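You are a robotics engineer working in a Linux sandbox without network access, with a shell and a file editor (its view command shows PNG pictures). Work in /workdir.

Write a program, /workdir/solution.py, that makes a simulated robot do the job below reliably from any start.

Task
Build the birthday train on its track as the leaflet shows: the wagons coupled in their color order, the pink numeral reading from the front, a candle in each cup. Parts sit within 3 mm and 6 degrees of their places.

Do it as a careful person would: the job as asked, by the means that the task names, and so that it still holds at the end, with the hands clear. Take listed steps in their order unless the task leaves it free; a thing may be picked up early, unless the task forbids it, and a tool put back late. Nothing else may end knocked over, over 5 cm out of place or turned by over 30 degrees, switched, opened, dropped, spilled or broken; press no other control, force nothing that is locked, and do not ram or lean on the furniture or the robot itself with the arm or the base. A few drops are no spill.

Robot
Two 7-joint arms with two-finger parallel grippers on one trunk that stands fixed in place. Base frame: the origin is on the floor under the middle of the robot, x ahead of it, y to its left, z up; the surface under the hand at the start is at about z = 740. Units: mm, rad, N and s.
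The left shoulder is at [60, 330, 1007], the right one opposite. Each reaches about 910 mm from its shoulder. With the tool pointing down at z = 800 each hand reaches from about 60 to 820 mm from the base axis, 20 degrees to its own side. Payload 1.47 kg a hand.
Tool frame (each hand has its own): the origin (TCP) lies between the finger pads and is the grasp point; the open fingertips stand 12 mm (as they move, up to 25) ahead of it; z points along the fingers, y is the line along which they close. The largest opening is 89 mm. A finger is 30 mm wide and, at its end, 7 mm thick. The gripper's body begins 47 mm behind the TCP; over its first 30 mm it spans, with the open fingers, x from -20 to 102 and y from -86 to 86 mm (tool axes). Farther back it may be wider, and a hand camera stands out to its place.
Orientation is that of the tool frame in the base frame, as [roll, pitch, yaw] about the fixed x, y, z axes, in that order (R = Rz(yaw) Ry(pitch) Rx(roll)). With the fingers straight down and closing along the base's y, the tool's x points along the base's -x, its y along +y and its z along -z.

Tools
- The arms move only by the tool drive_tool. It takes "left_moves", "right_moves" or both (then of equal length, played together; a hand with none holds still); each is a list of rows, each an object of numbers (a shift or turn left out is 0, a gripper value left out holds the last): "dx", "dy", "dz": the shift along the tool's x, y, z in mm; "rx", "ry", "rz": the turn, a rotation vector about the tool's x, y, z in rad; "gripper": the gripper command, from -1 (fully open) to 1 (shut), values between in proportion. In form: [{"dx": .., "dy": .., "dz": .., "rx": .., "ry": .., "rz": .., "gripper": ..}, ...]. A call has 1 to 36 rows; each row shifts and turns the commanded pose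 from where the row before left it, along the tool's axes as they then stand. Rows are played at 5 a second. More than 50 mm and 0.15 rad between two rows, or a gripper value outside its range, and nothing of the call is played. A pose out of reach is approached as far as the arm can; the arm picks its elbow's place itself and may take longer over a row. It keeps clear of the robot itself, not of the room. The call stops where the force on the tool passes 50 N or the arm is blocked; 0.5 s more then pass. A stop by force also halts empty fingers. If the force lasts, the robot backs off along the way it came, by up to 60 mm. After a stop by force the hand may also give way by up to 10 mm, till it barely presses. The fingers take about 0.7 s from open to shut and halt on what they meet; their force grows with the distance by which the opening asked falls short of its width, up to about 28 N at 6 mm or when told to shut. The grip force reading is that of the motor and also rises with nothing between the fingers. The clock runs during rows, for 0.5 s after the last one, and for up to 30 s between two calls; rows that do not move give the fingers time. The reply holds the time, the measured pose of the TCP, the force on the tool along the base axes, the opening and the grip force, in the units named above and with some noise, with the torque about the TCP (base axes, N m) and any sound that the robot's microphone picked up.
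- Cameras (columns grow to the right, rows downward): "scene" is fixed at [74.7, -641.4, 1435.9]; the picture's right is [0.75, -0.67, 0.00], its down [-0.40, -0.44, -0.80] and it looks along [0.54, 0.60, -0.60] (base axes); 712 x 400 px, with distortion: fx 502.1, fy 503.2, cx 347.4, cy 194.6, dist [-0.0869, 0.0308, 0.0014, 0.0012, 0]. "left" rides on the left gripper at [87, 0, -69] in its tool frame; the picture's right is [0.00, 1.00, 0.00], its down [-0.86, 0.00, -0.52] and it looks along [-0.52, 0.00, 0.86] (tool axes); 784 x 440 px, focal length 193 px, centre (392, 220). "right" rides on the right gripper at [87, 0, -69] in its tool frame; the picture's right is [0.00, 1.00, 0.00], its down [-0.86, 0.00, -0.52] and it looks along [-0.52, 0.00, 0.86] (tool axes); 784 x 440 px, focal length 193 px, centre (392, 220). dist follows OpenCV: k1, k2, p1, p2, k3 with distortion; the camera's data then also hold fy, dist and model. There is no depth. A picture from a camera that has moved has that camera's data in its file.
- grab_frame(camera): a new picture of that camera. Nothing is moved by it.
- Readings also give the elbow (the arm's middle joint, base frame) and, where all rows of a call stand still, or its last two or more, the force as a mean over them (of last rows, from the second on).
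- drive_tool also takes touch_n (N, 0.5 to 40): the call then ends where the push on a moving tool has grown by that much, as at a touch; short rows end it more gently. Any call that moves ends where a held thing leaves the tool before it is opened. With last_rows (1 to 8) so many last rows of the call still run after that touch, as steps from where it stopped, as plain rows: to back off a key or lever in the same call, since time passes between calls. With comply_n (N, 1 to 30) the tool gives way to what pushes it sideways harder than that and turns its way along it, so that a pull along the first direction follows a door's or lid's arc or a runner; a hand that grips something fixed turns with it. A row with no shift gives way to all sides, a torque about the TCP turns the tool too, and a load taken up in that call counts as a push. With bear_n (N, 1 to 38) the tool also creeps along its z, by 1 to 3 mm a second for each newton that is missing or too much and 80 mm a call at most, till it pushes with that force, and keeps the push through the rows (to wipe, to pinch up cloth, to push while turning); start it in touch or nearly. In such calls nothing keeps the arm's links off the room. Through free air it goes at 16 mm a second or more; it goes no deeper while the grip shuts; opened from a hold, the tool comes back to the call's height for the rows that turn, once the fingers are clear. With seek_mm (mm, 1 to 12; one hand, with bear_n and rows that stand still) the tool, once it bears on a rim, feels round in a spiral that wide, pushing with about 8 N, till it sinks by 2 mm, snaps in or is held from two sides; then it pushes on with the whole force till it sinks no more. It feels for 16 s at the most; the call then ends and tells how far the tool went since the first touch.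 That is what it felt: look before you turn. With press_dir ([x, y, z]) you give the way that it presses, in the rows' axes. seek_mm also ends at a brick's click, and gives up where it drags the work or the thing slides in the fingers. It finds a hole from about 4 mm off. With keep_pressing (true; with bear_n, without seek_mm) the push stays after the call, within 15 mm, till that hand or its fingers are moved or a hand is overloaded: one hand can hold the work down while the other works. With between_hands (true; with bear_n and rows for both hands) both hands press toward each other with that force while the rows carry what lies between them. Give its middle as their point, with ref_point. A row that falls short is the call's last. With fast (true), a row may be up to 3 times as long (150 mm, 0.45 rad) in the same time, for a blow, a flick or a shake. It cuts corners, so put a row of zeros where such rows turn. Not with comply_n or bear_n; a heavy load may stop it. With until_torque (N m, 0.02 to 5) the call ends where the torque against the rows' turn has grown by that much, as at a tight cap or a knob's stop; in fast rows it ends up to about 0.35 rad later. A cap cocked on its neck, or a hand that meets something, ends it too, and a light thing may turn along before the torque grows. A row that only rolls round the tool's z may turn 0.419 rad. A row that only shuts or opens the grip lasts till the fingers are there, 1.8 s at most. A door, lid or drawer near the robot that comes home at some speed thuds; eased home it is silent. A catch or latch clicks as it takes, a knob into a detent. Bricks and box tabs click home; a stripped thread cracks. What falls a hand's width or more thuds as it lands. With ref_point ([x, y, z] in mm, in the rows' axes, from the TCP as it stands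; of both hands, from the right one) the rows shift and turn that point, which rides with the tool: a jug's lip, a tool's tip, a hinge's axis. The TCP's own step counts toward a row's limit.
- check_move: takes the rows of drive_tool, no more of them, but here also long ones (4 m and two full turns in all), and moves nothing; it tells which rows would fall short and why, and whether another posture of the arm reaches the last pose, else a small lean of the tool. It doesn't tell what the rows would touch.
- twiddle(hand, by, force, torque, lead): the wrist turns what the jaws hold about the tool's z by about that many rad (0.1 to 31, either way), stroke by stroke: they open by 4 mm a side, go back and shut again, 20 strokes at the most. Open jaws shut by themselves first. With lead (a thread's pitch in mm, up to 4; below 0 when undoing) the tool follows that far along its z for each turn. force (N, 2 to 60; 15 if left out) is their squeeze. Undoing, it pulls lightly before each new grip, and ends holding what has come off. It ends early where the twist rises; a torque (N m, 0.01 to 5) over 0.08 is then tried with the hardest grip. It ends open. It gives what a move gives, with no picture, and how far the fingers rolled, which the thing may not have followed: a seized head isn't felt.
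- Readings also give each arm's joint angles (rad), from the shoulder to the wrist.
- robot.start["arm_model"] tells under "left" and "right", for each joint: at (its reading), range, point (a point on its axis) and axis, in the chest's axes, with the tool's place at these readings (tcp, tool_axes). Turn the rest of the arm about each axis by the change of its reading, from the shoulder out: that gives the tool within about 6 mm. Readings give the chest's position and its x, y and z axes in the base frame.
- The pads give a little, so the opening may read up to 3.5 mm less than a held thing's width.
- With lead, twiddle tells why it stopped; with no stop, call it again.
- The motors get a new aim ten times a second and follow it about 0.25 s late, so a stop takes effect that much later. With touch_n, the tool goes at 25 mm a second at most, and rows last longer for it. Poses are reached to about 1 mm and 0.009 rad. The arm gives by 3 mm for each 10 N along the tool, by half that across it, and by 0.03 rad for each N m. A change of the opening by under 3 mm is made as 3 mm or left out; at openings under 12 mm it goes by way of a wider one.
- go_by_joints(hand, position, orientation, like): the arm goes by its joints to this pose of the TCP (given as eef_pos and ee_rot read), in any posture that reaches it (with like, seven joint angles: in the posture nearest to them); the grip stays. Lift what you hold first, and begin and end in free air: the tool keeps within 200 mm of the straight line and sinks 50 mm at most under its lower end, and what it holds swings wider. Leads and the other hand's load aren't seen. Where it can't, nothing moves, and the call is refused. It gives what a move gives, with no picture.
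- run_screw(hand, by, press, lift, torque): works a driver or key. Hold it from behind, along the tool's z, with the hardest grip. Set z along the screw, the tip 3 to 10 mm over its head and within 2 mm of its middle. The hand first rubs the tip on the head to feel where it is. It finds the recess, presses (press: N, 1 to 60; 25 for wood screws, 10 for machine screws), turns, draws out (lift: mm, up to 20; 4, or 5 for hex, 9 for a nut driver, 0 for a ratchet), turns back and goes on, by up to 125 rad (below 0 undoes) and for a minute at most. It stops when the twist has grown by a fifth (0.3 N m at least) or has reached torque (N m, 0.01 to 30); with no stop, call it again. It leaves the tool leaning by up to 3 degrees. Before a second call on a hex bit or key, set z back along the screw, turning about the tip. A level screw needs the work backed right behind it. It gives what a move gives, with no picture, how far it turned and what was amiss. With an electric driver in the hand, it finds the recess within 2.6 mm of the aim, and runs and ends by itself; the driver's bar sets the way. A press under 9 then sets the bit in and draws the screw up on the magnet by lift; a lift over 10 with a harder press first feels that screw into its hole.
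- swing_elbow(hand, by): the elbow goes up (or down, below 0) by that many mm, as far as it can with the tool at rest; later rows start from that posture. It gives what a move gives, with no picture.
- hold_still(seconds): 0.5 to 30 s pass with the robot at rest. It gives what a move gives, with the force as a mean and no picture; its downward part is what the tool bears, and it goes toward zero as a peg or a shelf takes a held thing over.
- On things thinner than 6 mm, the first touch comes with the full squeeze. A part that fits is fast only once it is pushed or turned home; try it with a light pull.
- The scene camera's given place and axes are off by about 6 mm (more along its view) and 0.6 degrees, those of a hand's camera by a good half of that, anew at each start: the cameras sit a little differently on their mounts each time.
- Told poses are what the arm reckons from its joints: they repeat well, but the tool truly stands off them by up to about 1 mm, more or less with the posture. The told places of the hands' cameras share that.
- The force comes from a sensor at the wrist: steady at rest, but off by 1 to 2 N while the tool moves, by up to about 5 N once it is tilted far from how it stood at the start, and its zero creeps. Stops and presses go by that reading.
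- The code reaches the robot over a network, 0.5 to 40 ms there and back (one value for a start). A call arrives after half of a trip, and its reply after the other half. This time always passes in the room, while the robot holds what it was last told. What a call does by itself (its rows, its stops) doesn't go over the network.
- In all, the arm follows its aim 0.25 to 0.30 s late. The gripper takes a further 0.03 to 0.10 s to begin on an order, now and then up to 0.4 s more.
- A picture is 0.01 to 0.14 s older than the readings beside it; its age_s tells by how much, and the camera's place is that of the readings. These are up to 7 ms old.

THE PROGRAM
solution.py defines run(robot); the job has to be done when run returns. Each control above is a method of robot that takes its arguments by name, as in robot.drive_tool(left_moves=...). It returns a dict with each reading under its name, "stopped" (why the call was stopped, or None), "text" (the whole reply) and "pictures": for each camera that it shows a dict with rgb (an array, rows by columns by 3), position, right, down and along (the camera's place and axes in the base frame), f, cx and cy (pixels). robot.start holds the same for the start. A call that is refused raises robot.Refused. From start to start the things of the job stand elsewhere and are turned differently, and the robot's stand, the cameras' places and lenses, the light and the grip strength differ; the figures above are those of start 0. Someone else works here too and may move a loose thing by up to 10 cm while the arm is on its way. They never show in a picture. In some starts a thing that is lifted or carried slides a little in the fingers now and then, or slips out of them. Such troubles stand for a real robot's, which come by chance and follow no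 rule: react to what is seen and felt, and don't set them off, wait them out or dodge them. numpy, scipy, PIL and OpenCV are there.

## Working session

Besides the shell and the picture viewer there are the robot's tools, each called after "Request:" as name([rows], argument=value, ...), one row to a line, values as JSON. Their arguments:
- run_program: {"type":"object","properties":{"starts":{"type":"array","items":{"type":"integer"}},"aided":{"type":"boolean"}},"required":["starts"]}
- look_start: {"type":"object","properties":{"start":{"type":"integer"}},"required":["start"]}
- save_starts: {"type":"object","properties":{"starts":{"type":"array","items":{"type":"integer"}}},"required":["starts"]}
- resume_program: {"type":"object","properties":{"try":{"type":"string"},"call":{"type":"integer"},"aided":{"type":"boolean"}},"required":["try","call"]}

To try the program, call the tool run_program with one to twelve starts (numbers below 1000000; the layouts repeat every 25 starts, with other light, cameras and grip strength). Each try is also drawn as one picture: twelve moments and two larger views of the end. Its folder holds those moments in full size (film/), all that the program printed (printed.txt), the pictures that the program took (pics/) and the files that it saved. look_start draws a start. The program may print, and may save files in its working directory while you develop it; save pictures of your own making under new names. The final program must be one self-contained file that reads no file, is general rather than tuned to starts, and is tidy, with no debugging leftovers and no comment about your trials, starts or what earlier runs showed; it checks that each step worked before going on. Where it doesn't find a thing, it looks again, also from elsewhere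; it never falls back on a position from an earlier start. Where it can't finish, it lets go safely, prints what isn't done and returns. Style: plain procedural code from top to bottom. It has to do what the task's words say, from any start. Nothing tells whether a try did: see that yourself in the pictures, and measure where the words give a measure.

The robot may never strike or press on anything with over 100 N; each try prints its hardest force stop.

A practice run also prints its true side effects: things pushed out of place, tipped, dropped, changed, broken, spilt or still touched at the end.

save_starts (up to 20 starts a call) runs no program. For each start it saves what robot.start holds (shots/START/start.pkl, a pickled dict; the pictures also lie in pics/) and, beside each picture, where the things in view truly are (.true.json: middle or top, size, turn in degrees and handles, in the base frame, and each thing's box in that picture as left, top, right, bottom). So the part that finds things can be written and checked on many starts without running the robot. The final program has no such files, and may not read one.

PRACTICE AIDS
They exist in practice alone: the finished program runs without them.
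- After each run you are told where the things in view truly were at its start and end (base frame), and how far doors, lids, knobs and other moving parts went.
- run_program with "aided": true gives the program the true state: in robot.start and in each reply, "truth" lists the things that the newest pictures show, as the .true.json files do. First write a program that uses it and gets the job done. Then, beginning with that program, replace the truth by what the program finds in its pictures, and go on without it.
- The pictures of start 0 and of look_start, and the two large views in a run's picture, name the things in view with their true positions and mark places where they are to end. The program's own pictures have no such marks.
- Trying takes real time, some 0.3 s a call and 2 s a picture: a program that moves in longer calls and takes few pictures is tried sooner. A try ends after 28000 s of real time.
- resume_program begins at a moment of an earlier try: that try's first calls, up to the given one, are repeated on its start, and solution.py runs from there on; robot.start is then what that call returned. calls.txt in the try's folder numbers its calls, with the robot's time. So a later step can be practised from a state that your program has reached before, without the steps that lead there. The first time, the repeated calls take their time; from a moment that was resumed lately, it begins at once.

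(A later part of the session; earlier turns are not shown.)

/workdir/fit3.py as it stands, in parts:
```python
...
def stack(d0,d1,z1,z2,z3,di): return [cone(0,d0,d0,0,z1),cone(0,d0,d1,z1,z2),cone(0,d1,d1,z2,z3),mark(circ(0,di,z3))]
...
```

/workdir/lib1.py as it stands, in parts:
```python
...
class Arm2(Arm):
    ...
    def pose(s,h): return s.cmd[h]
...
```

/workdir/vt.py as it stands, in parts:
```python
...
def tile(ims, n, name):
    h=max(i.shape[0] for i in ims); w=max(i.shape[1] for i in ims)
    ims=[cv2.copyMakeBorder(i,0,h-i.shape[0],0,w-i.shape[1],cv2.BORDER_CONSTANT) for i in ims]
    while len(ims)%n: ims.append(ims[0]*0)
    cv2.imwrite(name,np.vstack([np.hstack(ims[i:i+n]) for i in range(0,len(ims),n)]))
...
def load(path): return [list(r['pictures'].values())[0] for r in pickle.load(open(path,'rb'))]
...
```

View /workdir/view/f.png

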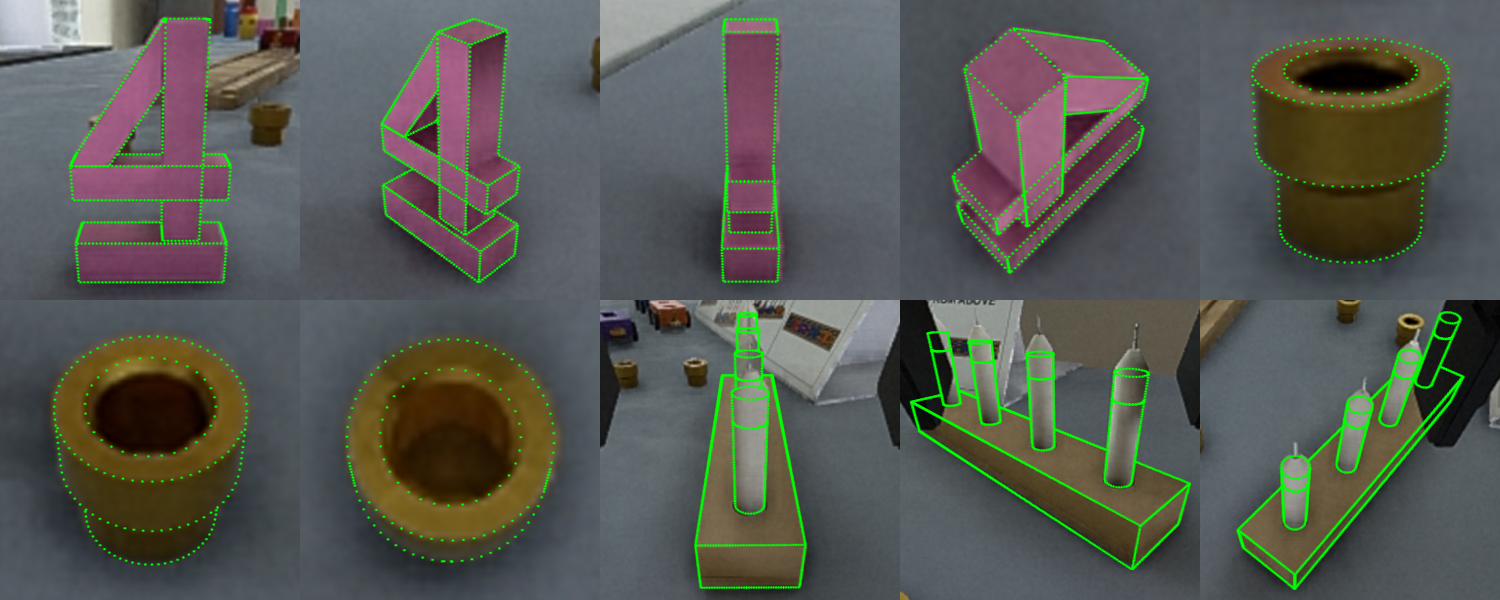

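```bash
mkdir -p /workdir/src && cd /workdir && cat > src/a_shapes.py <<'E'
"""Builds the birthday train on its track, step by step as the leaflet shows.

Every part has a shape model. The hand cameras find the parts by colour and
outline, a planner picks a hand and a grasp (setting a part down in between
where one grasp won't do), and each part is lowered by touch and looked at again.
Lengths are in mm, poses are 4 x 4 matrices in the base frame.
"""
import itertools

import cv2
import numpy as np
from scipy.ndimage import gaussian_filter1d
from scipy.spatial.transform import Rotation

TABLE = 740.0
HANDS = {'left': 1, 'right': -1}


# ---------------------------------------------------------------- poses

def frame(x=0.0, y=0.0, z=0.0, yaw=0.0, pitch=0.0, roll=0.0):
    """A pose from a position and angles in degrees."""
    a, b, c = np.radians([yaw, pitch, roll])
    ca, sa, cb, sb, cc, sc = np.cos(a), np.sin(a), np.cos(b), np.sin(b), np.cos(c), np.sin(c)
    return np.array([[ca * cb, ca * sb * sc - sa * cc, ca * sb * cc + sa * sc, x],
                     [sa * cb, sa * sb * sc + ca * cc, sa * sb * cc - ca * sc, y],
                     [-sb, cb * sc, cb * cc, z],
                     [0, 0, 0, 1]])


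def carry(pose, points):
    return np.asarray(points, float) @ pose[:3, :3].T + pose[:3, 3]


def inverse(pose):
    return np.linalg.inv(pose)


def shifted(pose, shift):
    return frame(*shift) @ pose


def turned(pose, rotation_vector, pivot):
    turn = np.eye(4)
    turn[:3, :3] = Rotation.from_rotvec(rotation_vector).as_matrix()
    turn[:3, 3] = pivot - turn[:3, :3] @ pivot
    return turn @ pose


def turn_between(a, b):
    """The rotation vector, in base axes, that turns pose a into pose b."""
    return Rotation.from_matrix(b[:3, :3] @ a[:3, :3].T).as_rotvec()


def length(vectors):
    return np.linalg.norm(vectors, axis=-1)


def unit(vectors):
    return vectors / np.maximum(length(vectors), 1e-9)[..., None]


# ---------------------------------------------------------------- shapes
# A shape is a list of convex pieces. A piece is a colour and two rings of points.
# A part's origin is the middle of its foot, and its x points to the train's rear.

def rectangle(x0, x1, width, z, y=0.0):
    return np.array([[x0, y - width / 2, z], [x1, y - width / 2, z],
                     [x1, y + width / 2, z], [x0, y + width / 2, z]], float)


def circle(x, diameter, z, corners=24):
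    angles = np.arange(corners) * 2 * np.pi / corners
    radius = diameter / 2 * (1 + 3.3 / corners ** 2)
    return np.stack([x + radius * np.cos(angles), radius * np.sin(angles), np.full(corners, z)], 1)


def box(colour, x0, x1, width, z0, z1, y=0.0):
    return colour, rectangle(x0, x1, width, z0, y), rectangle(x0, x1, width, z1, y)


def cone(colour, x, d0, d1, z0, z1):
    return colour, circle(x, d0, z0), circle(x, d1, z1)


def barrel(colour, x0, x1, diameter, z):
    return (colour, *(circle(0, diameter, x)[:, [2, 0, 1]] + [0, 0, z] for x in (x0, x1)))


def wheels(xs, z):
    return [('black', *(circle(0, 24, side * y, 16)[:, [1, 2, 0]] + [x, 0, z] for y in (20.5, 26.5)))
            for x in xs for side in (-1, 1)]


def prism(colour, outline, axis, lo, hi):
    return (colour, *(np.insert(np.array(outline, float), axis, end, axis=1) for end in (lo, hi)))


def face_plane(corners, inside):
    middle = corners.mean(0)
    normal = unit(np.cross(corners - middle, np.roll(corners, -1, 0) - middle).sum(0))
    normal *= np.sign(normal @ (middle - inside))
    return np.append(normal, normal @ middle)


def shape(pieces, rounded=(), rims=()):
    """Faces and edges of the pieces. Rounded pieces get no edges; rims are the mouths of holes."""
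    planes, edges, up = [], [], np.array([0.0, 0.0, 1.0])
    for index, (colour, low, high) in enumerate([*pieces, *rounded]):
        inside, count = np.vstack([low, high]).mean(0), len(low)
        ends = [face_plane(low, inside), face_plane(high, inside)]
        sides = [face_plane(np.array([low[i - 1], low[i], high[i], high[i - 1]]), inside) for i in range(count)]
        planes.append(np.array(ends + sides))
        for i in range(count if index < len(pieces) else 0):
            for a, b, face, other in ((low[i - 1], low[i], ends[0], sides[i]),
                                      (high[i - 1], high[i], ends[1], sides[i]),
                                      (low[i - 1], high[i - 1], sides[i - 1], sides[i])):
                edges.append((a, b, face[:3], other[:3], face[:3] @ other[:3] < 0.8, index, colour))
    for rim in rims:
        edges += [(rim[i - 1], rim[i], up, up, True, -1, pieces[0][0]) for i in range(len(rim))]
    model = dict(zip(('a', 'b', 'face', 'other', 'sharp', 'piece', 'colour'), map(np.array, zip(*edges))))
    model['solids'] = [(colour, np.vstack([low, high])) for colour, low, high in [*pieces, *rounded]]
    model['planes'] = np.vstack(planes)
    model['first'] = np.cumsum([0] + [len(p) for p in planes[:-1]])
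    model['points'] = np.vstack([points for _, points in model['solids']])
    model['middle'] = (model['points'].min(0) + model['points'].max(0)) / 2
    model['radius'] = length(model['points'] - model['middle']).max()
    return model


def wagon(colour, holes):
    return shape([box(colour, -40, 40, 40, 10.5, 30), cone('gold', -51, 17.5, 17.5, 18, 21.6),
                  cone('gold', 51, 6, 6, 14.6, 27.2), *wheels((-24, 24), 12)],
                 [box('gold', 40, 57.5, 12, 12, 14.6)], [*holes, circle(-51, 8, 21.6)])


CUP_HOLES = [circle(-22, 19, 30), circle(22, 19, 30)]
SHAPES = {
    'track': shape([box('red', -52, 52, 40, 22, 42), box('wood', -65, 395, 36.4, 0, 16),
                    box('wood', -65, 395, 11, 0, 16, 34.5), box('wood', -65, 395, 11, 0, 16, -34.5),
                    cone('gold', 63, 6, 6, 27, 39.5), *wheels((-36, -8, 34), 24)],
                   [box('wood', -65, 395, 58, 0, 12), box('red', 26.5, 37.5, 11, 42, 56),
                    box('gold', 52, 69.5, 12, 24.5, 27), box('black', -64, -52, 34, 17, 28)],
                   [rectangle(-45.6, 5.4, 23.1, 42)]),
    'rack': shape([box('wood', -100, 100, 40, 0, 23)]),
    'boiler': shape([barrel('teal', -28, 28, 32, 25), box('teal', -26, 24, 22, 0, 17),
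                     cone('teal', -16, 17, 17, 35, 43), cone('teal', -16, 7, 7, 43, 53)],
                    [cone('gold', 11, 11.5, 9, 39, 50), barrel('gold', -33, -28, 9, 25)]),
    'cab': shape([box('yellow', -17.7, 17.7, 35.4, 0, 42.4), box('red', -20, 20, 40, 43, 46)]),
    'stack': shape([cone('black', 0, 15.5, 15.5, 0, 12), cone('black', 0, 15.5, 25, 12, 22),
                    cone('black', 0, 25, 25, 22, 31.3)]),
    'purple': wagon('purple', [rectangle(-20.5, 20.5, 17, 30)]),
    'blue': wagon('blue', CUP_HOLES),
    'orange': wagon('orange', CUP_HOLES),
    'numeral': shape([box('pink', -20, 20, 15.4, 0, 11.8), box('pink', 3, 12.8, 11.7, 11.8, 64),
                      box('pink', -20, 20, 11.7, 23, 32),
                      prism('pink', [(-20, 32), (-10.5, 32), (3, 50.5), (3, 64)], 1, -5.85, 5.85)]),
    'cup': shape([cone('gold', 0, 22, 22, 10.8, 20), cone('gold', 0, 17.4, 17.4, 0, 10.8)], rims=[circle(0, 15, 20)]),
    'candle': shape([cone('white', 0, 12, 12, 0, 64)], [cone('white', 0, 12, 3, 64, 71)]),
}


def fingertip(gap):
    """How far the fingertips stand ahead of the TCP at this opening."""
    return np.sqrt(55 ** 2 - ((gap - 18) / 2) ** 2) - 30.3


def gripper_shape(gap):
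    tip, pad = fingertip(gap), gap / 2
    pieces = [prism('white', [(-49, -90), (-49, -54), (-38, -46.5), (38, -46.5), (49, -54), (49, -90)], 0, -24, 24)]
    for side in (-1, 1):
        link = np.array([(pad + 2, tip - 46), (pad + 7, tip - 36), (pad + 17, tip - 38), (pad + 42, tip - 62),
                         (pad + 42, tip - 74), (8, -75)]) * [side, 1]
        pieces += [box('black', -15.5, 15.5, 7.4, tip - 42, tip, side * (pad + 3.7)),
                   box('black', -8, 8, 14, tip - 52, tip - 11, side * (pad + 7)),
                   prism('black', link, 0, -14, 14)]
    return shape(pieces)
E
cat > src/b_camera.py <<'E'


# ---------------------------------------------------------------- pictures

CAMERA_MOUNT = frame(86, 0, -70) @ frame(pitch=-31.06) @ frame(yaw=90)
# Straight stretches of one half of the open gripper's outline, in the tool frame.
GRIPPER_OUTLINE = np.array([
    [14.61, 47.41, 11.16, 14.60, 51.67, 11.16], [15.59, 51.51, 9.52, 15.60, 51.53, -3.55],
    [7.47, 58.51, -1.08, 7.50, 58.56, -22.39], [12.02, 44.48, 10.83, -7.69, 44.49, 10.82],
    [-14.72, 44.60, 6.95, -14.72, 44.59, -22.72], [7.26, 65.81, -34.79, 7.26, 75.67, -44.60],
    [23.87, 34.17, -47.04, 23.87, 38.26, -47.75], [23.87, 38.86, -47.89, 23.87, 42.95, -49.44],
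    [23.86, 43.35, -49.66, 23.86, 45.94, -51.41], [23.86, 46.40, -51.74, 23.86, 47.89, -53.85],
    [23.86, 48.02, -54.21, 23.86, 48.60, -56.25], [23.86, 10.28, -46.58, 23.83, 28.05, -46.73]])
TABLE_SAMPLES = np.array(list(itertools.product(range(200, 800, 12), range(-540, 540, 12), [TABLE])))
TABLE_GREY = np.array([104.0, 112.0, 122.0])


def project(view, points):
    local = (points - view['pose'][:3, 3]) @ view['pose'][:3, :3]
    return view['centre'] + view['f'] * local[..., :2] / np.maximum(local[..., 2:], 1.0)


def ray_point(view, pixel, z):
    """Where the ray through this pixel comes down to height z."""
    ray = view['pose'][:3, :3] @ np.append((pixel - view['centre']) / view['f'], 1)
    return view['pose'][:3, 3] + ray * (z - view['pose'][2, 3]) / min(ray[2], -1e-3)


def lookup(image, pixels):
    """The image's values at these pixels, zero outside of it."""
    pixels = np.asarray(pixels, np.float32).reshape(len(pixels), -1, 2)
    return cv2.remap(image, pixels, None, cv2.INTER_NEAREST)


def fill(image, pixels, value):
    hull = cv2.convexHull(np.clip(pixels * 16, -1e6, 1e6).astype(np.int32))
    cv2.fillConvexPoly(image, hull, value, shift=4)


def silhouette(view, model, pose, grow, colours=None):
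    mask = np.zeros(view['rgb'].shape[:2], np.uint8)
    for colour, points in model['solids']:
        if colours is None or colour in colours:
            fill(mask, project(view, carry(pose, points)), 1)
    return cv2.dilate(mask, np.ones((2 * grow + 1,) * 2, np.uint8))


def make_view(picture, tool, mount, gap):
    """A picture with its camera's pose, balanced on the table's grey and sorted into colours."""
    view = dict(pose=tool @ mount, tool=tool, f=picture['f'], centre=np.array([picture['cx'], picture['cy']]) - 0.5,
                rgb=np.asarray(picture['rgb'], np.float32), gripper=gripper_shape(gap))
    view['open'] = 1 - silhouette(view, view['gripper'], tool, 3)
    view['open'][:3] = view['open'][-3:] = view['open'][:, :3] = view['open'][:, -3:] = 0
    pixels = project(view, TABLE_SAMPLES)
    pixels = pixels[lookup(view['open'], pixels)[:, 0] > 0]
    if len(pixels) > 20:
        view['rgb'] = view['rgb'] * (TABLE_GREY / np.median(lookup(view['rgb'], pixels)[:, 0], 0)).astype(np.float32)
    view['colours'] = sort_colours(view['rgb'])
    return view
E
cat > dev.py <<'E'
import sys, pickle, glob, time, importlib.util, os
def build(out='/workdir/cur.py'):
    open(out,'w').write(''.join(open(f).read() for f in sorted(glob.glob('/workdir/src/*.py'))))
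build()
from cur import *
import cur
from vt import tile
def tool_of(p):
    st=p['state']; h=p['hand']; r,pi,y=np.degrees(st[h+'_ee_rot']); return frame(*st[h+'_eef_pos'],y,pi,r)
NAME={'train track':'track','engine boiler':'boiler','smoke stack':'stack','engine cab':'cab','purple wagon':'purple','blue wagon':'blue','orange wagon':'orange','number four':'numeral','candle cup':'cup','birthday candle':'candle'}
def truth_poses(T):
    out=[]
    for t in T:
        k=NAME.get(t['name'])
        if k is None: continue
        dx={'track':-165,'purple':1.2,'blue':1.2,'orange':1.2,'boiler':2.5}.get(k,0)
        out.append((k,frame(*t['centre'][:2],746 if k=='candle' else 740,t['yaw'])@frame(dx)))
    c=np.array([P[:3,3] for k,P in out if k=='candle']); d=c[-1]-c[0]
    if len(c)==4: out.append(('rack',frame(*c.mean(0)[:2],740,np.degrees(np.arctan2(d[1],d[0])))))
    return out
STARTS=(0,2,5,8,9,11,13,15,16,19,22,23)
XS=pickle.load(open('/workdir/grip_cam.pkl','rb'))[1]
def mount_of(s,h):
    x=XS[s,h]; M=CAMERA_MOUNT.copy(); M[:3,3]+=x[:3]; M[:3,:3]=M[:3,:3]@Rotation.from_rotvec(x[3:]/100).as_matrix(); return M
def survey_of(s):
    D=pickle.load(open(f'/workdir/runs/012_start{s}/log.pkl','rb'))
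    return [make_view(p,tool_of(p),mount_of(s,p['hand']),88.8) for p in D['survey']],truth_poses(D['truth']),D
def img(v): return np.clip(v['rgb'][:,:,::-1],0,255).astype(np.uint8)
E
cat > f1.py <<'E'
from dev import *
cur.sort_colours=lambda r:{}
print(CAMERA_MOUNT.round(3))
S={}
for s in STARTS:
    V,T,D=survey_of(s)
    for v in V:
        lab=np.zeros((440,784),np.uint8); names=['']; ps=[]
        for k,P in T:
            for c,pts in SHAPES[k]['solids']:
                W=carry(P,pts); ps.append((-W[:,2].max(),k+':'+c,W))
        for _,n,W in sorted(ps,key=lambda x:-x[0]):
            if n not in names: names.append(n)
            fill(lab,project(v,W),names.index(n))
        hsv=cv2.cvtColor(v['rgb'],cv2.COLOR_RGB2HSV)
        for i,n in enumerate(names[1:],1):
            m=cv2.erode((lab==i).astype(np.uint8),np.ones((3,3)))&v['open']; S.setdefault(n,[]).append(hsv[m>0])
        u=project(v,TABLE_SAMPLES); ok=lookup(v['open']&(cv2.dilate(lab,np.ones((5,5)))==0),u)[:,0]>0; S.setdefault('table',[]).append(lookup(hsv,u[ok])[:,0])
for n,l in S.items():
    a=np.vstack(l)
    if len(a)<30: continue
    h=a[:,0].copy(); m=np.degrees(np.angle(np.exp(1j*np.radians(h)).mean())); h=(h-m+180)%360-180+m; q=[2,10,50,90,98]
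    print(f'{n:15}',len(a),'H',np.percentile(h,q).round(),'S',np.percentile(a[:,1],q).round(2),'V',np.percentile(a[:,2],q).round())
ims=[]
for p in D['fingers']['left']+D['survey'][:1]:
    v=make_view(p,tool_of(p),mount_of(s,'left'),p['state']['left_finger_gap']); im=img(v); im[...,1][v['open']==0]+=60; ims.append(im[220:])
tile(ims,1,'view/f.png')
E
python3 f1.py
```

```text
[[  0.     -0.857  -0.516  86.   ]
 [  1.      0.      0.      0.   ]
 [  0.     -0.516   0.857 -70.   ]
 [  0.      0.      0.      1.   ]]
cup:gold        63222 H [10. 32. 43. 46. 50.] S [0.18 0.44 0.7  1.   1.  ] V [ 20.  43.  72. 148. 177.]
numeral:pink    39484 H [-48. -42. -34. -28. -24.] S [0.26 0.35 0.41 0.53 0.64] V [ 62.  83. 136. 191. 210.]
track:wood      1215081 H [31. 34. 37. 39. 42.] S [0.2  0.29 0.36 0.47 0.57] V [ 57.  88. 136. 160. 168.]
stack:black     19071 H [-177. -163. -150. -136. -120.] S [0.09 0.13 0.2  0.33 0.52] V [ 8. 14. 37. 61. 98.]
purple:gold     4549 H [19. 30. 40. 46. 48.] S [0.17 0.34 0.53 0.74 1.  ] V [ 30.  47.  89. 160. 189.]
blue:gold       3096 H [25. 33. 41. 47. 56.] S [0.07 0.24 0.48 0.73 1.  ] V [ 35.  53.  88. 169. 212.]
orange:gold     2395 H [21. 27. 34. 42. 45.] S [0.14 0.31 0.55 0.79 1.  ] V [ 39.  54.  80. 114. 171.]
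boiler:teal     65664 H [-321. -220. -171. -166. -162.] S [0.12 0.24 0.64 0.76 0.82] V [ 27.  50.  98. 131. 153.]
rack:wood       112010 H [28. 32. 36. 40. 43.] S [0.17 0.3  0.38 0.56 0.62] V [ 49.  59. 111. 134. 144.]
purple:black    8568 H [-327. -319. -153. -118.    1.] S [0.04 0.09 0.22 0.44 0.72] V [ 5. 10. 24. 50. 73.]
blue:black      5540 H [-330. -320. -160. -132.  -42.] S [0.04 0.11 0.27 0.59 1.  ] V [ 3.  8. 21. 50. 77.]
orange:black    4434 H [  1.  32. 184. 242. 330.] S [0.03 0.09 0.26 0.5  0.96] V [ 4.  9. 21. 54. 77.]
track:gold      5168 H [15. 27. 34. 41. 45.] S [0.34 0.39 0.57 0.87 1.  ] V [ 39.  54.  90. 128. 157.]
track:black     31890 H [-167. -151.   -6.   38.   76.] S [0.04 0.08 0.22 0.71 1.  ] V [  7.  13.  29.  68. 116.]
boiler:gold     3676 H [ 37.  41.  45.  97. 196.] S [0.08 0.21 0.6  0.8  0.88] V [ 46.  61. 102. 158. 193.]
purple:purple   105696 H [-118. -108. -103.  -99.  -65.] S [0.25 0.38 0.49 0.66 0.84] V [ 19.  39. 121. 155. 169.]
blue:blue       73962 H [-149. -145. -142. -137. -119.] S [0.23 0.43 0.62 0.84 1.  ] V [ 17.  34. 121. 163. 175.]
orange:orange   65442 H [ 3. 17. 25. 28. 30.] S [0.32 0.54 0.74 0.94 1.  ] V [ 18.  47. 144. 187. 197.]
track:red       216700 H [-12.  -7.  -5.   1.  34.] S [0.27 0.52 0.69 0.82 0.94] V [ 32.  64. 128. 158. 168.]
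cab:yellow      30226 H [ 31.  41.  46. 185. 220.] S [0.1  0.33 0.67 0.8  0.84] V [ 32.  53. 104. 146. 164.]
cab:red         33066 H [-11.  -8.  -6.  -1.  16.] S [0.41 0.51 0.66 0.73 0.82] V [105. 133. 153. 168. 181.]
candle:white    59601 H [ 20.  36.  67. 153. 199.] S [0.02 0.03 0.06 0.34 0.41] V [ 74. 100. 149. 209. 234.]
table           192542 H [-159. -154. -149. -144. -140.] S [0.12 0.15 0.18 0.21 0.23] V [ 89. 107. 127. 144. 155.]
```

View /workdir/view/f.png

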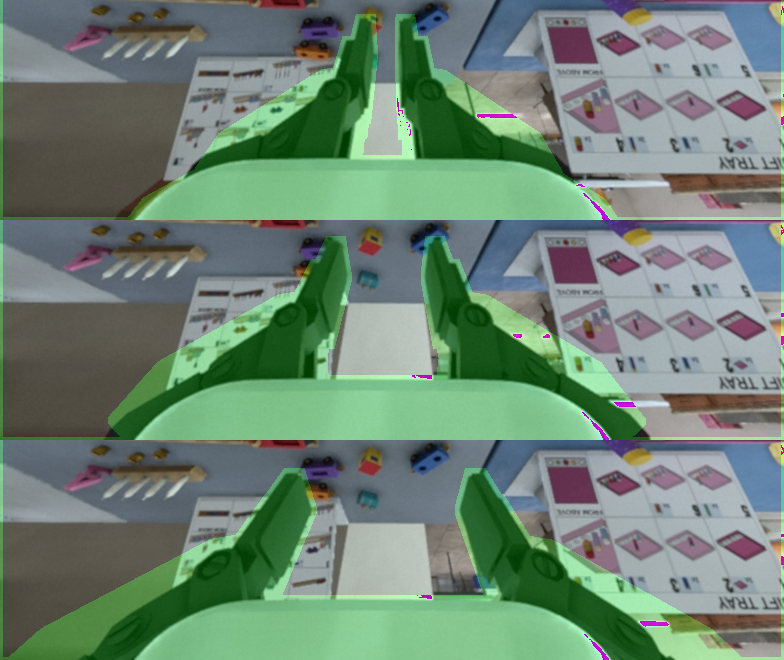

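```bash
cd /workdir && python3 - <<'E'
s=open('src/a_shapes.py').read()
s=s.replace("    for rim in rims:\n        edges +=","    for rim in (rim + 0.15 * up for rim in rims):\n        edges +=")
s=s.replace('''def fingertip(gap):''','''# The ways a part can come to rest on the table, as (pitch, roll); the first is upright.
ON_SIDE = [(0, 0), (0, 90), (0, -90), (0, 180)]
RESTS = {'track': [(0, 0)], 'rack': [(0, 0)], 'boiler': [(0, 0), (0, 98), (0, -98), (90, 0)],
         'cab': [(0, 0), (87, 0), (180, 0)], 'stack': [(0, 0), (80, 0), (180, 0)],
         'cup': [(0, 0), (82, 0), (180, 0)], 'candle': [(0, 0), (90, 0)],
         'numeral': [(0, 0), (0, 92), (0, -92), (90, 0), (-90, 0)],
         'purple': ON_SIDE, 'blue': ON_SIDE, 'orange': ON_SIDE}
ROUND = ('stack', 'cup', 'candle')
WAGONS = ('purple', 'blue', 'orange')


def resting(kind, rest, yaw, x=0.0, y=0.0, z=TABLE):
    """The pose of a part that rests at height z with its first piece over (x, y)."""
    pose = frame(0, 0, 0, yaw, *rest)
    body = carry(pose, SHAPES[kind]['solids'][0][1]).mean(0)
    return shifted(pose, (x - body[0], y - body[1], z - carry(pose, SHAPES[kind]['points'])[:, 2].min()))


def distinct_yaws(kind, rest, step):
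    if rest[0] % 180 == 0 and kind in (*ROUND, 'cab'):
        return [0] if kind in ROUND else range(0, 90, step)
    return range(0, 180 if kind == 'rack' else 360, step)


def middle_of(kind, pose):
    return carry(pose, SHAPES[kind]['middle'])


def fingertip(gap):''')
open('src/a_shapes.py','w').write(s)
s=open('src/b_camera.py').read()
s=s.replace('''def make_view(''','''def sort_colours(rgb):
    hue, saturation, value = cv2.split(cv2.cvtColor(cv2.GaussianBlur(rgb, (0, 0), 0.6), cv2.COLOR_RGB2HSV))
    masks = {name: ((hue - lo) % 360 < hi - lo) & (saturation > pale) & (value > 16)
             for name, (lo, hi, pale) in HUES.items()}
    masks['wood'] &= saturation < 0.66
    masks['black'] = (value < 62) & (saturation * value < 24)
    masks['white'] = (value > 75) & (saturation < 0.17) & ((saturation < 0.07) | (hue < 130))
    masks['table'] = (abs(hue - 212) < 17) & (abs(saturation - 0.19) < 0.09) & (value > 55) & (value < 175)
    return {name: mask.astype(np.uint8) for name, mask in masks.items()}


def make_view(''')
s=s.replace('''TABLE_GREY = np.array([104.0, 112.0, 122.0])
''','''TABLE_GREY = np.array([104.0, 112.0, 122.0])
# From which hue to which, and the least saturation.
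HUES = {'red': (-15, 9, 0.42), 'orange': (10, 32, 0.45), 'wood': (26, 48, 0.17), 'gold': (30, 58, 0.48),
        'yellow': (36, 60, 0.42), 'teal': (160, 202, 0.35), 'blue': (206, 232, 0.38),
        'purple': (242, 285, 0.28), 'pink': (300, 343, 0.24)}
''')
open('src/b_camera.py','w').write(s)
E
cat > src/c_fit.py <<'E'


# ---------------------------------------------------------------- fitting a shape to edges

TRIALS = np.random.default_rng(0).standard_normal((3000, 6)) * np.linspace(0, 1.3, 3000)[:, None] ** 0.25


def hidden(model, pose, points, eye, own=None):
    """Which points lie inside or behind the model, as seen from eye; own is each point's own piece."""
    points, eye = carry(inverse(pose), points), carry(inverse(pose), eye)
    slope = (eye - points) @ model['planes'][:, :3].T
    reach = (model['planes'][:, 3] + 0.1 - points @ model['planes'][:, :3].T) / np.where(slope == 0, 1e-9, slope)
    enter = np.maximum.reduceat(np.where(slope < 0, reach, 0), model['first'], axis=1)
    leave = np.minimum.reduceat(np.where(slope >= 0, reach, 1), model['first'], axis=1)
    crossed = leave > np.maximum(enter, 0)
    if own is not None:
        crossed &= own[:, None] != np.arange(crossed.shape[1])
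    return crossed.any(1)


def image_normals(view, points, tangents):
    along = project(view, points + 0.1 * tangents) - project(view, points)
    return unit(along)[:, ::-1] * [-1, 1], length(along) / 0.1


def seen_edges(view, model, pose, others):
    """Points along the model's edges that this view can see, with their outward normals in the picture."""
    eye = view['pose'][:3, 3]
    sight = unit(carry(inverse(pose), eye) - (model['a'] + model['b']) / 2)
    facing, other = (sight * model['face']).sum(1), (sight * model['other']).sum(1)
    border = (facing > 0) != (other > 0)
    shown = border | (model['sharp'] & (facing > 0.12) & (other > 0.12))
    spans = length(model['b'] - model['a']) * shown * np.where(model['colour'] == 'wood', 0.25, 1)
    ends = np.cumsum(spans)
    step = max(2 * length(eye - pose[:3, 3]) / view['f'], ends[-1] / 700)
    marks = np.arange(step / 2, ends[-1], step)
    edge = np.searchsorted(ends, marks)
    runs = (model['b'] - model['a'])[edge]
    points = carry(pose, model['b'][edge] - runs * ((ends[edge] - marks) / spans[edge])[:, None])
    pixels = project(view, points)
    normals, stretch = image_normals(view, points, unit(runs) @ pose[:3, :3].T)
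    outward = project(view, points + 0.1 * (model['face'] + model['other'])[edge] @ pose[:3, :3].T) - pixels
    normals *= np.where((normals * outward).sum(1) < 0, -1, 1)[:, None]
    keep = (abs(pixels - view['centre']) < view['centre'] - 6).all(1) & (stretch > 0.1)
    keep &= ~hidden(model, pose, points, eye, model['piece'][edge])
    for other_model, other_pose in [(view['gripper'], view['tool']), *others]:
        if length(carry(other_pose, other_model['middle']) - eye) - other_model['radius'] < length(points - eye).max():
            keep[keep] = ~hidden(other_model, other_pose, points[keep], eye)
    return points[keep], normals[keep], model['colour'][edge][keep], border[edge][keep]


def edge_profiles(view, pixels, normals, reach):
    """The picture's contrast across each point, every half pixel from -reach to reach."""
    offsets = np.arange(-reach, reach + 0.1, 0.5)
    grid = pixels[:, None] + offsets[:, None] * normals[:, None]
    along = normals[:, None, ::-1] * [-1, 1]
    strips = [cv2.remap(view['rgb'], (grid + side * along).astype(np.float32), None, cv2.INTER_CUBIC,
                        borderMode=cv2.BORDER_REPLICATE) for side in (-0.8, 0, 0.8)]
    return 2 * length(gaussian_filter1d(np.mean(strips, 0), 1.2, axis=1, order=1)), grid


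def nearest_peaks(contrast, appeal, radius):
    """The offset of the most likely edge within radius of each profile's middle, and its contrast."""
    middle = contrast.shape[1] // 2
    offsets = (np.arange(1, 2 * middle) - middle) / 2
    peak = (contrast[:, 1:-1] > contrast[:, :-2]) & (contrast[:, 1:-1] >= contrast[:, 2:]) & (abs(offsets) <= radius)
    merit = peak * appeal[:, 1:-1] * np.exp(-(offsets / radius) ** 2)
    best, rows = merit.argmax(1), np.arange(len(contrast))
    before, at, after = (contrast[rows, best + i] for i in range(3))
    fraction = 0.25 * (before - after) / np.minimum(before - 2 * at + after, -1e-6)
    return offsets[best] + np.clip(fraction, -0.5, 0.5), at * (merit.max(1) > 0)


def pixel_gains(view, points, normals, pivot):
    """How far each point moves along its normal for a shift of the shape, and for a turn about pivot."""
    axes = view['pose'][:3, :3]
    local = (points - view['pose'][:3, 3]) @ axes
    toward = -(normals * local[:, :2]).sum(1) / local[:, 2]
    gain = view['f'] / local[:, 2:] * (np.column_stack([normals, toward]) @ axes.T)
    return np.hstack([gain, np.cross(points - pivot, gain)])


def edge_evidence(views, model, pose, others, pivot, reach):
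    """Contrast, colour match, gains and border flags of all seen edge points, or None if few are seen."""
    found = []
    for view in views:
        points, normals, colours, border = seen_edges(view, model, pose, others)
        if len(points) < 8:
            continue
        contrast, grid = edge_profiles(view, project(view, points), normals, reach)
        match = np.ones_like(contrast)
        for colour in set(colours[border]):
            chosen = border & (colours == colour)
            match[chosen] = lookup(view['colours'][colour], grid[chosen] - 1.5 * normals[chosen, None])
        found.append((contrast, match, pixel_gains(view, points, normals, pivot), border))
    return [np.concatenate(column) for column in zip(*found)] or None


def fit(views, kind, guess, spread, others=(), about=None):
    """The pose that best explains the edges, and the share of the outline that bears it out.

    spread tells how far the guess may be off, in mm along and degrees round the axes
    of the pose 'about' (by default the base axes, at the part's origin).
    """
    model, pose = SHAPES[kind], guess
    about = frame(*guess[:3, 3]) if about is None else about
    pivot = about[:3, 3]
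    scale = np.kron(np.eye(2), about[:3, :3]) * np.append(spread[:3], np.radians(spread[3:]))
    state = np.zeros(6)
    for search, radius in ((1.0, 18), (0.25, 6), (0, 2.5), (0, 1.5), (0, 1.5)):
        evidence = edge_evidence(views, model, pose, others, pivot + scale[:3] @ state, int(radius) + 3)
        if evidence is None:
            return guess, 0.0
        contrast, match, gains, border = evidence
        gains = gains @ scale
        appeal = np.sqrt(np.minimum(contrast, 30) / 30) * (0.4 + 0.6 * match)
        if search:
            steps = TRIALS * search
            index = np.rint(2 * gains @ steps.T + appeal.shape[1] // 2).astype(int).clip(0, appeal.shape[1] - 1)
            merit = np.take_along_axis(gaussian_filter1d(appeal, 0.5 + search, axis=1), index, 1).mean(0)
            state = state + steps[(merit - 0.003 * ((state + steps) ** 2).sum(1)).argmax()]
        else:
            offsets, strength = nearest_peaks(contrast, appeal, radius)
            step = np.zeros(6)
            for _ in range(4):
                misses = offsets - gains @ step
                weights = np.clip((strength - 2) / 12, 0, 1) / (1 + (misses / (0.3 * radius)) ** 2)
                weighted = gains.T * weights
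                step = np.linalg.solve(weighted @ gains + np.eye(6), weighted @ offsets - state)
            state = state + step
        pose = shifted(turned(guess, scale[3:] @ state, pivot), scale[:3] @ state)
    agrees = (strength > 3) & (abs(misses) < 0.9)
    coloured = match[:, match.shape[1] // 2 - 2:match.shape[1] // 2 + 1].max(1) > 0
    if kind in ROUND and abs(pose[2, 2]) < 0.9:
        pose = pose @ frame(yaw=np.degrees(np.arctan2(-pose[2, 1], -pose[2, 0])))
    return pose, float((agrees * (0.4 + 0.6 * coloured))[border].sum() / max(border.sum(), 12))


def calibrate(pictures):
    """Where the camera truly sits on the hand, from the outline of the open gripper in these pictures."""
    stretches = np.vstack([GRIPPER_OUTLINE, GRIPPER_OUTLINE * [1, -1, 1, 1, -1, 1]])
    runs = np.repeat(stretches[:, 3:] - stretches[:, :3], 8, 0)
    points = np.repeat(stretches[:, :3], 8, 0) + runs * np.resize(np.arange(0.5, 8) / 8, len(runs))[:, None]
    view = dict(pose=CAMERA_MOUNT, f=pictures[0]['f'], centre=np.array([pictures[0]['cx'], pictures[0]['cy']]) - 0.5,
                rgb=np.mean([picture['rgb'] for picture in pictures], 0).astype(np.float32))
    dark = cv2.GaussianBlur(np.minimum(view['rgb'].mean(2), 70), (0, 0), 1.5)
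    slopes = np.dstack([cv2.Sobel(dark, -1, 1, 0), cv2.Sobel(dark, -1, 0, 1)])
    shifts = np.array(list(itertools.product(np.arange(-14, 14.1), repeat=3)))
    across = lookup(slopes, project(view, points - shifts[:, None])) * image_normals(view, points, unit(runs))[0]
    state = np.append(shifts[abs(across.sum(2)).mean(1).argmax()], np.zeros(3))
    stiffness = np.diag([0.0025] * 3 + [1600.0] * 3)
    for radius in (4, 3, 2, 1.5, 1.5, 1.5):
        view['pose'] = shifted(turned(CAMERA_MOUNT, state[3:], CAMERA_MOUNT[:3, 3]), state[:3])
        pixels, normals = project(view, points), image_normals(view, points, unit(runs))[0]
        contrast = edge_profiles(view, pixels, normals, 7)[0]
        offsets, strength = nearest_peaks(contrast, np.sqrt(contrast), radius)
        gains = -pixel_gains(view, points, normals, view['pose'][:3, 3])
        weighted = gains.T * (strength > 6) * (pixels[:, 1] < 435) / (1 + (offsets / (0.25 * radius)) ** 2)
        state += np.linalg.solve(weighted @ gains + stiffness, weighted @ offsets - stiffness @ state)
    mount = shifted(turned(CAMERA_MOUNT, state[3:], CAMERA_MOUNT[:3, 3]), state[:3])
    return mount, float(((strength > 6) & (abs(offsets) < 0.7)).mean())
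E
cat > src/d_search.py <<'E'


# ---------------------------------------------------------------- searching for a part

ALIKE = {'gold': ('gold', 'yellow', 'orange'), 'wood': ('wood', 'gold', 'yellow', 'orange'),
         'yellow': ('yellow', 'gold'), 'orange': ('orange', 'gold', 'red')}


def unexplained(view, colour, others):
    """Pixels that show neither the gripper nor a known thing's piece of about this colour."""
    mask = view['open'].copy()
    for model, pose in others:
        if (carry(pose, model['middle']) - view['pose'][:3, 3]) @ view['pose'][:3, 2] > 30:
            mask &= 1 - silhouette(view, model, pose, 2, ALIKE.get(colour, (colour,)))
    return mask


def blob_places(views, kind, masks, floor):
    """Table places under the blobs that have about the colour and size of the part's first piece."""
    colour, corners = SHAPES[kind]['solids'][0]
    sides = np.sort(np.ptp(corners, axis=0))
    places = []
    for view, mask in zip(views, masks):
        _, _, stats, centres = cv2.connectedComponentsWithStats(view['colours'][colour] & mask)
        for area, centre in zip(stats[1:, 4], centres[1:]):
            place = ray_point(view, centre, floor + corners[:, 2].mean() * 0.8)
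            sight = place - view['pose'][:3, 3]
            size = area * (sight @ view['pose'][:3, 2]) ** 3 / length(sight) / view['f'] ** 2
            if area >= 8 and 0.15 < size / (sides[1] * sides[2]) < 6 and length(sight) < 750:
                places.append((length(sight) / np.sqrt(min(size / (sides[1] * sides[2]), 0.8)), *place))
    kept = []
    for _, *place in sorted(places):
        if all(length(np.subtract(place, other)) > 14 for other in kept):
            kept.append(np.array(place))
    return kept


def window(view, kind, mask, place):
    """A small copy of the part's colours round a place, with the camera that goes with it."""
    model = SHAPES[kind]
    reach = min(model['radius'], 130) + 24
    cube = place + np.array(list(itertools.product((-reach, reach), (-reach, reach), (-20, 40))))
    pixels = project(view, cube).clip(-60, np.array(mask.shape[::-1]) + 60)
    corner, extent = pixels.min(0), np.maximum(np.ptp(pixels, axis=0), 8)
    zoom = min(1.0, (60 + reach / 2) / extent.max())
    colours = list(dict.fromkeys(colour for colour, _ in model['solids']))
    layers = np.dstack([view['colours'][colour] & mask for colour in colours[:3]] + [mask]).astype(np.float32)
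    if zoom < 0.7:
        layers = cv2.blur(layers, (round(1 / zoom),) * 2)
    layers = cv2.warpAffine(layers, np.column_stack([np.eye(2), -corner]) * zoom, tuple((extent * zoom).astype(int) + 1))
    return dict(pose=view['pose'], f=view['f'] * zoom, centre=(view['centre'] - corner) * zoom,
                colours=colours[:3], layers=layers)


def likeness(patch, kind, pose, slack):
    """How well the shape covers its colours when moved by up to slack mm: (hits, area, best pose)."""
    model, eye, layers = SHAPES[kind], patch['pose'][:3, 3], patch['layers']
    labels = np.zeros(layers.shape[:2], np.uint8)
    solids = [(colour, carry(pose, points)) for colour, points in model['solids'] if colour in patch['colours']]
    for colour, points in sorted(solids, key=lambda solid: (solid[0] != 'wood', -length(solid[1].mean(0) - eye))):
        fill(labels, project(patch, points), 1 + patch['colours'].index(colour))
    halo = (cv2.dilate(labels, np.ones((7, 7), np.uint8)) > 0) & (labels == 0)
    stencil = [(labels == i + 1) - 0.7 * halo * (i == 0 or colour != 'black')
               for i, colour in enumerate(patch['colours'])]
    middle = carry(pose, model['solids'][0][1]).mean(0)
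    margin = int(np.clip(slack * patch['f'] / length(middle - eye), 1, 14))
    padded = cv2.copyMakeBorder(layers, margin, margin, margin, margin, cv2.BORDER_CONSTANT)
    hits = cv2.matchTemplate(padded, np.dstack(stencil + [-0.3 * (labels > 0)]).astype(np.float32), cv2.TM_CCORR)
    row, column = np.unravel_index(hits.argmax(), hits.shape)
    seen = (padded[row:row + labels.shape[0], column:column + labels.shape[1], -1] * (labels > 0)).sum()
    moved = ray_point(patch, project(patch, middle) + [column - margin, row - margin], middle[2])
    whole = max((labels > 0).sum(), 1)
    return (hits.max() + 0.3 * seen) / max(seen, 0.75 * whole), seen / whole, shifted(pose, moved - middle)


def best_pose(views, masks, kind, place, others, floor, rests):
    """The likeliest pose of the part at about this place, and its score."""
    def merit(index):
        ring = place + SHAPES[kind]['solids'][0][1].std(0).max() * TRIALS[-60:, :3] * [1, 1, 0.5]
        return lookup(views[index]['open'], project(views[index], ring)).mean() ** 3 / length(
            place - views[index]['pose'][:3, 3])

    def score(pose, slack):
        trials = [likeness(patch, kind, pose, slack) for patch in patches]
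        return np.average([trial[0] for trial in trials], weights=[trial[1] ** 2 + 1e-3 for trial in trials])

    ranked = sorted(range(len(views)), key=merit, reverse=True)
    chosen = [index for index in ranked[:3] if merit(index) > 0.5 * merit(ranked[0])]
    if not chosen:
        return 0.0, None
    patches = [window(views[index], kind, masks[index], place) for index in chosen]
    trials = [likeness(patches[0], kind, resting(kind, rest, yaw, *place[:2], floor), 20)
              for rest in rests for yaw in distinct_yaws(kind, rest, 15)]
    trials.sort(key=lambda trial: -trial[0] - 0.05 * (trial[2][2, 2] > 0.99))
    results = []
    for _, _, pose in sorted(trials[:8], key=lambda trial: -score(trial[2], 5))[:3]:
        tilt = 0.05 if pose[2, 2] > 0.99 and floor == TABLE else 6
        pose, quality = fit([views[index] for index in chosen], kind, pose,
                            (3, 3, 0.7 + tilt / 6, tilt, tilt, 7), others)
        results.append((0.7 * score(pose, 2) + 0.3 * quality + 0.03 * (tilt < 1), pose))
    return max(results, key=lambda result: result[0])


def search(views, kind, others, allowed, floor=TABLE):
    """All poses, best first, at which these views show a part of this kind, where allowed(place) holds."""
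    masks = [unexplained(view, SHAPES[kind]['solids'][0][0], others) for view in views]
    results = [best_pose(views, masks, kind, place, others, floor, RESTS[kind])
               for place in blob_places(views, kind, masks, floor) if allowed(place)]
    found = []
    for score, pose in sorted(results, key=lambda result: -result[0]):
        if score > 0.3 and all(length(middle_of(kind, pose) - middle_of(kind, other)) > 20 for _, other in found):
            found.append((score, pose))
    return found
E
cat > t_survey.py <<'E'
from dev import *
for s in (map(int,sys.argv[1:]) if sys.argv[1:] else STARTS):
    V,T,D=survey_of(s); t0=time.process_time(); line=f'{s}:'
    for h in HANDS:
        M,q=calibrate([p for p in D['survey'] if p['hand']==h]); E=inverse(mount_of(s,h))@M; line+=f' cal {q:.2f} {length(E[:3,3]):.2f} {np.degrees(length(turn_between(np.eye(4),E))):.2f}'
    print(line); others=[]; line=''
    for k in ('track','purple','blue','orange','boiler','cab','numeral','rack','stack','cup'):
        F=search(V,k,others,lambda p: 150<p[0]<930 and abs(p[1])<620); n=4 if k=='cup' else 1; line+=f' | {k[:4]}'
        for sc,P in F[:n]:
            Q=min((Q for kk,Q in T if kk==k),key=lambda Q:length(Q[:3,3]-P[:3,3])); e=length((Q-P)[:3,3]); a=np.degrees(turn_between(Q,P)); m={'cab':90,'rack':180}.get(k,360); y=0 if k in ROUND else (a[2]+m/2)%m-m/2
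            line+=f' {sc:.2f}'+(f'!!{e:.0f}mm,{y:.0f}d,{P[2,2]:.1f}' if e>3 or abs(y)>3 or P[2,2]<.98 else ''); others.append((SHAPES[k],P))
        if len(F)<n: line+=' MISSING'
        if len(F)>n: line+=f' ({F[n][0]:.2f})'
    print(line,'t %.0f'%(time.process_time()-t0))
E
export OMP_NUM_THREADS=1 OPENBLAS_NUM_THREADS=1; python3 t_survey.py 0 2 5 8 9 11 > /tmp/a.txt 2>&1 & sleep 1; python3 t_survey.py 13 15 16 19 22 23; wait; cat /tmp/a.txt
```

```text
13: cal 1.00 0.03 0.02 cal 0.89 0.02 0.02
 | trac 0.80 (0.31) | purp 0.85 | blue 0.83 | oran 0.85 | boil 0.73 | cab 0.81 (0.47) | nume 0.91 (0.43) | rack 0.76 | stac 0.84 (0.56) | cup 0.70 0.60!!14mm,0d,0.1 0.55!!16mm,0d,0.1 0.54!!13mm,0d,0.1 (0.34) t 24
15: cal 1.00 0.13 0.09 cal 1.00 0.27 0.24
 | trac 0.83 | purp 0.85 | blue 0.85 | oran 0.86 | boil 0.71 | cab 0.82 (0.46) | nume 0.94 (0.38) | rack 0.76 (0.65) | stac 0.87 (0.36) | cup 0.61!!13mm,0d,0.1 0.58!!20mm,0d,-1.0 0.55!!12mm,0d,0.1 0.52!!14mm,0d,0.2 (0.42) t 21
16: cal 0.99 0.09 0.06 cal 0.93 0.19 0.13
 | trac 0.87 | purp 0.87 | blue 0.88 (0.32) | oran 0.87 (0.40) | boil 0.74 (0.47) | cab 0.81 (0.75) | nume 0.88 | rack 0.84 (0.55) | stac 0.81 (0.42) | cup 0.65 0.58!!15mm,0d,0.1 0.58!!897mm,0d,0.1 0.57!!15mm,0d,0.1 (0.52) t 26
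19: cal 0.99 0.27 0.19 cal 1.00 0.23 0.20
 | trac 0.83 | purp 0.84 | blue 0.84 | oran 0.87 | boil 0.70 | cab 0.82 (0.42) | nume 0.92 | rack 0.85 (0.74) | stac 0.88 (0.38) | cup 0.70 0.67 0.60!!14mm,0d,0.1 0.59!!21mm,0d,-1.0 (0.51) t 26
22: cal 0.98 0.07 0.05 cal 0.95 0.01 0.01
 | trac 0.79 | purp 0.84 | blue 0.82 | oran 0.81 | boil 0.67 | cab 0.76 (0.47) | nume 0.93 | rack 0.81 (0.56) | stac 0.67 (0.42) | cup 0.66 0.62!!21mm,0d,-1.0 0.56!!14mm,0d,0.1 0.53!!13mm,0d,0.1 (0.48) t 22
23: cal 0.99 0.02 0.01 cal 0.99 0.01 0.00
 | trac 0.77 | purp 0.77!!2mm,-180d,1.0 | blue 0.82 | oran 0.79 | boil 0.62 | cab 0.81 (0.46) | nume 0.93 (0.58) | rack 0.75 | stac 0.73 (0.35) | cup 0.71 0.66 0.58!!22mm,0d,-1.0 0.55!!12mm,0d,0.1 (0.34) t 24
0: cal 1.00 0.05 0.03 cal 0.99 0.02 0.01
 | trac 0.86 | purp 0.83 | blue 0.85 | oran 0.83 | boil 0.73 | cab 0.79 (0.42) | nume 0.93 (0.47) | rack 0.81 (0.65) | stac 0.81 (0.47) | cup 0.68 0.67 0.65 0.56!!19mm,0d,-1.0 (0.49) t 26
2: cal 0.94 0.02 0.01 cal 0.99 0.00 0.00
 | trac 0.84 | purp 0.85 | blue 0.84 | oran 0.85 | boil 0.68 | cab 0.83 (0.44) | nume 0.93 | rack 0.81 | stac 0.78 (0.50) | cup 0.74 0.68 0.65 0.63 (0.42) t 21
5: cal 0.99 0.04 0.02 cal 0.99 0.02 0.01
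 | trac 0.82 | purp 0.86 | blue 0.83!!1mm,180d,1.0 | oran 0.88 | boil 0.64 | cab 0.81 (0.42) | nume 0.85 (0.48) | rack 0.80 | stac 0.85 (0.54) | cup 0.67 0.58!!19mm,0d,-1.0 0.57!!21mm,0d,-1.0 0.51!!13mm,0d,0.1 (0.39) t 22
8: cal 0.99 0.01 0.01 cal 0.97 0.03 0.02
 | trac 0.84 | purp 0.84 | blue 0.77 | oran 0.80 | boil 0.72 | cab 0.84 (0.46) | nume 0.93 (0.65) | rack 0.83 (0.68) | stac 0.83 (0.47) | cup 0.72 0.71 0.61!!13mm,0d,0.1 0.59!!16mm,0d,0.1 (0.42) t 23
9: cal 0.96 0.01 0.01 cal 0.99 0.01 0.01
 | trac 0.88 | purp 0.86 | blue 0.84 | oran 0.87 | boil 0.70 | cab 0.80 (0.58) | nume 0.88 | rack 0.83 (0.69) | stac 0.86 (0.44) | cup 0.70 0.68 0.67 0.58!!13mm,0d,0.2 (0.42) t 24
11: cal 0.97 0.01 0.01 cal 0.99 0.02 0.01
 | trac 0.80 | purp 0.81 | blue 0.81 | oran 0.84 | boil 0.66 | cab 0.77 (0.41) | nume 0.92!!1mm,4d,1.0 (0.51) | rack 0.80 (0.60) | stac 0.80 (0.35) | cup 0.69 0.69 0.59!!13mm,0d,0.1 0.59!!14mm,0d,0.1 (0.51) t 23
```

```bash
cd /workdir && cat > f1.py <<'E'
from dev import *
ims=[];cr=[]
for s in (16,22,8,13):
    V,T,D=survey_of(s)
    gx,gy=np.meshgrid(np.arange(1100,100,-4.),np.arange(780,-780,-4.),indexing='ij'); G=np.stack([gx,gy,gx*0+740],-1)
    yes=0;seen=0
    for v in V:
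        u=project(v,G); near=length(G-v['pose'][:3,3])<700; o=lookup(v['open'],u)*near; yes=yes+o*lookup(v['colours']['table'],u); seen=seen+o
    im=np.dstack([(seen==0)*150,np.minimum(yes,3)*80,(seen>0)*(yes==0)*120]).astype(np.uint8); ims.append(im)
    for k,P in [t for t in T if t[0]=='cup'][:2]:
        v=min(V,key=lambda v:length(v['pose'][:3,3]+[120,0,0]-P[:3,3])); u=project(v,P[:3,3]+[0,0,10]).astype(int); sl=np.s_[u[1]-16:u[1]+16,u[0]-12:u[0]+12]
        cr+= [cv2.resize(x,None,fx=4,fy=4,interpolation=0) for x in (img(v)[sl],np.dstack([v['colours'][c][sl]*255 for c in ('black','gold','wood')]))]
tile(ims,4,'view/f.png'); tile(cr,16,'view/g.png'); tile([cv2.imread('view/f.png'),cv2.imread('view/g.png')],1,'view/f.png')
E
python3 f1.py
```

```text
(no output)
```

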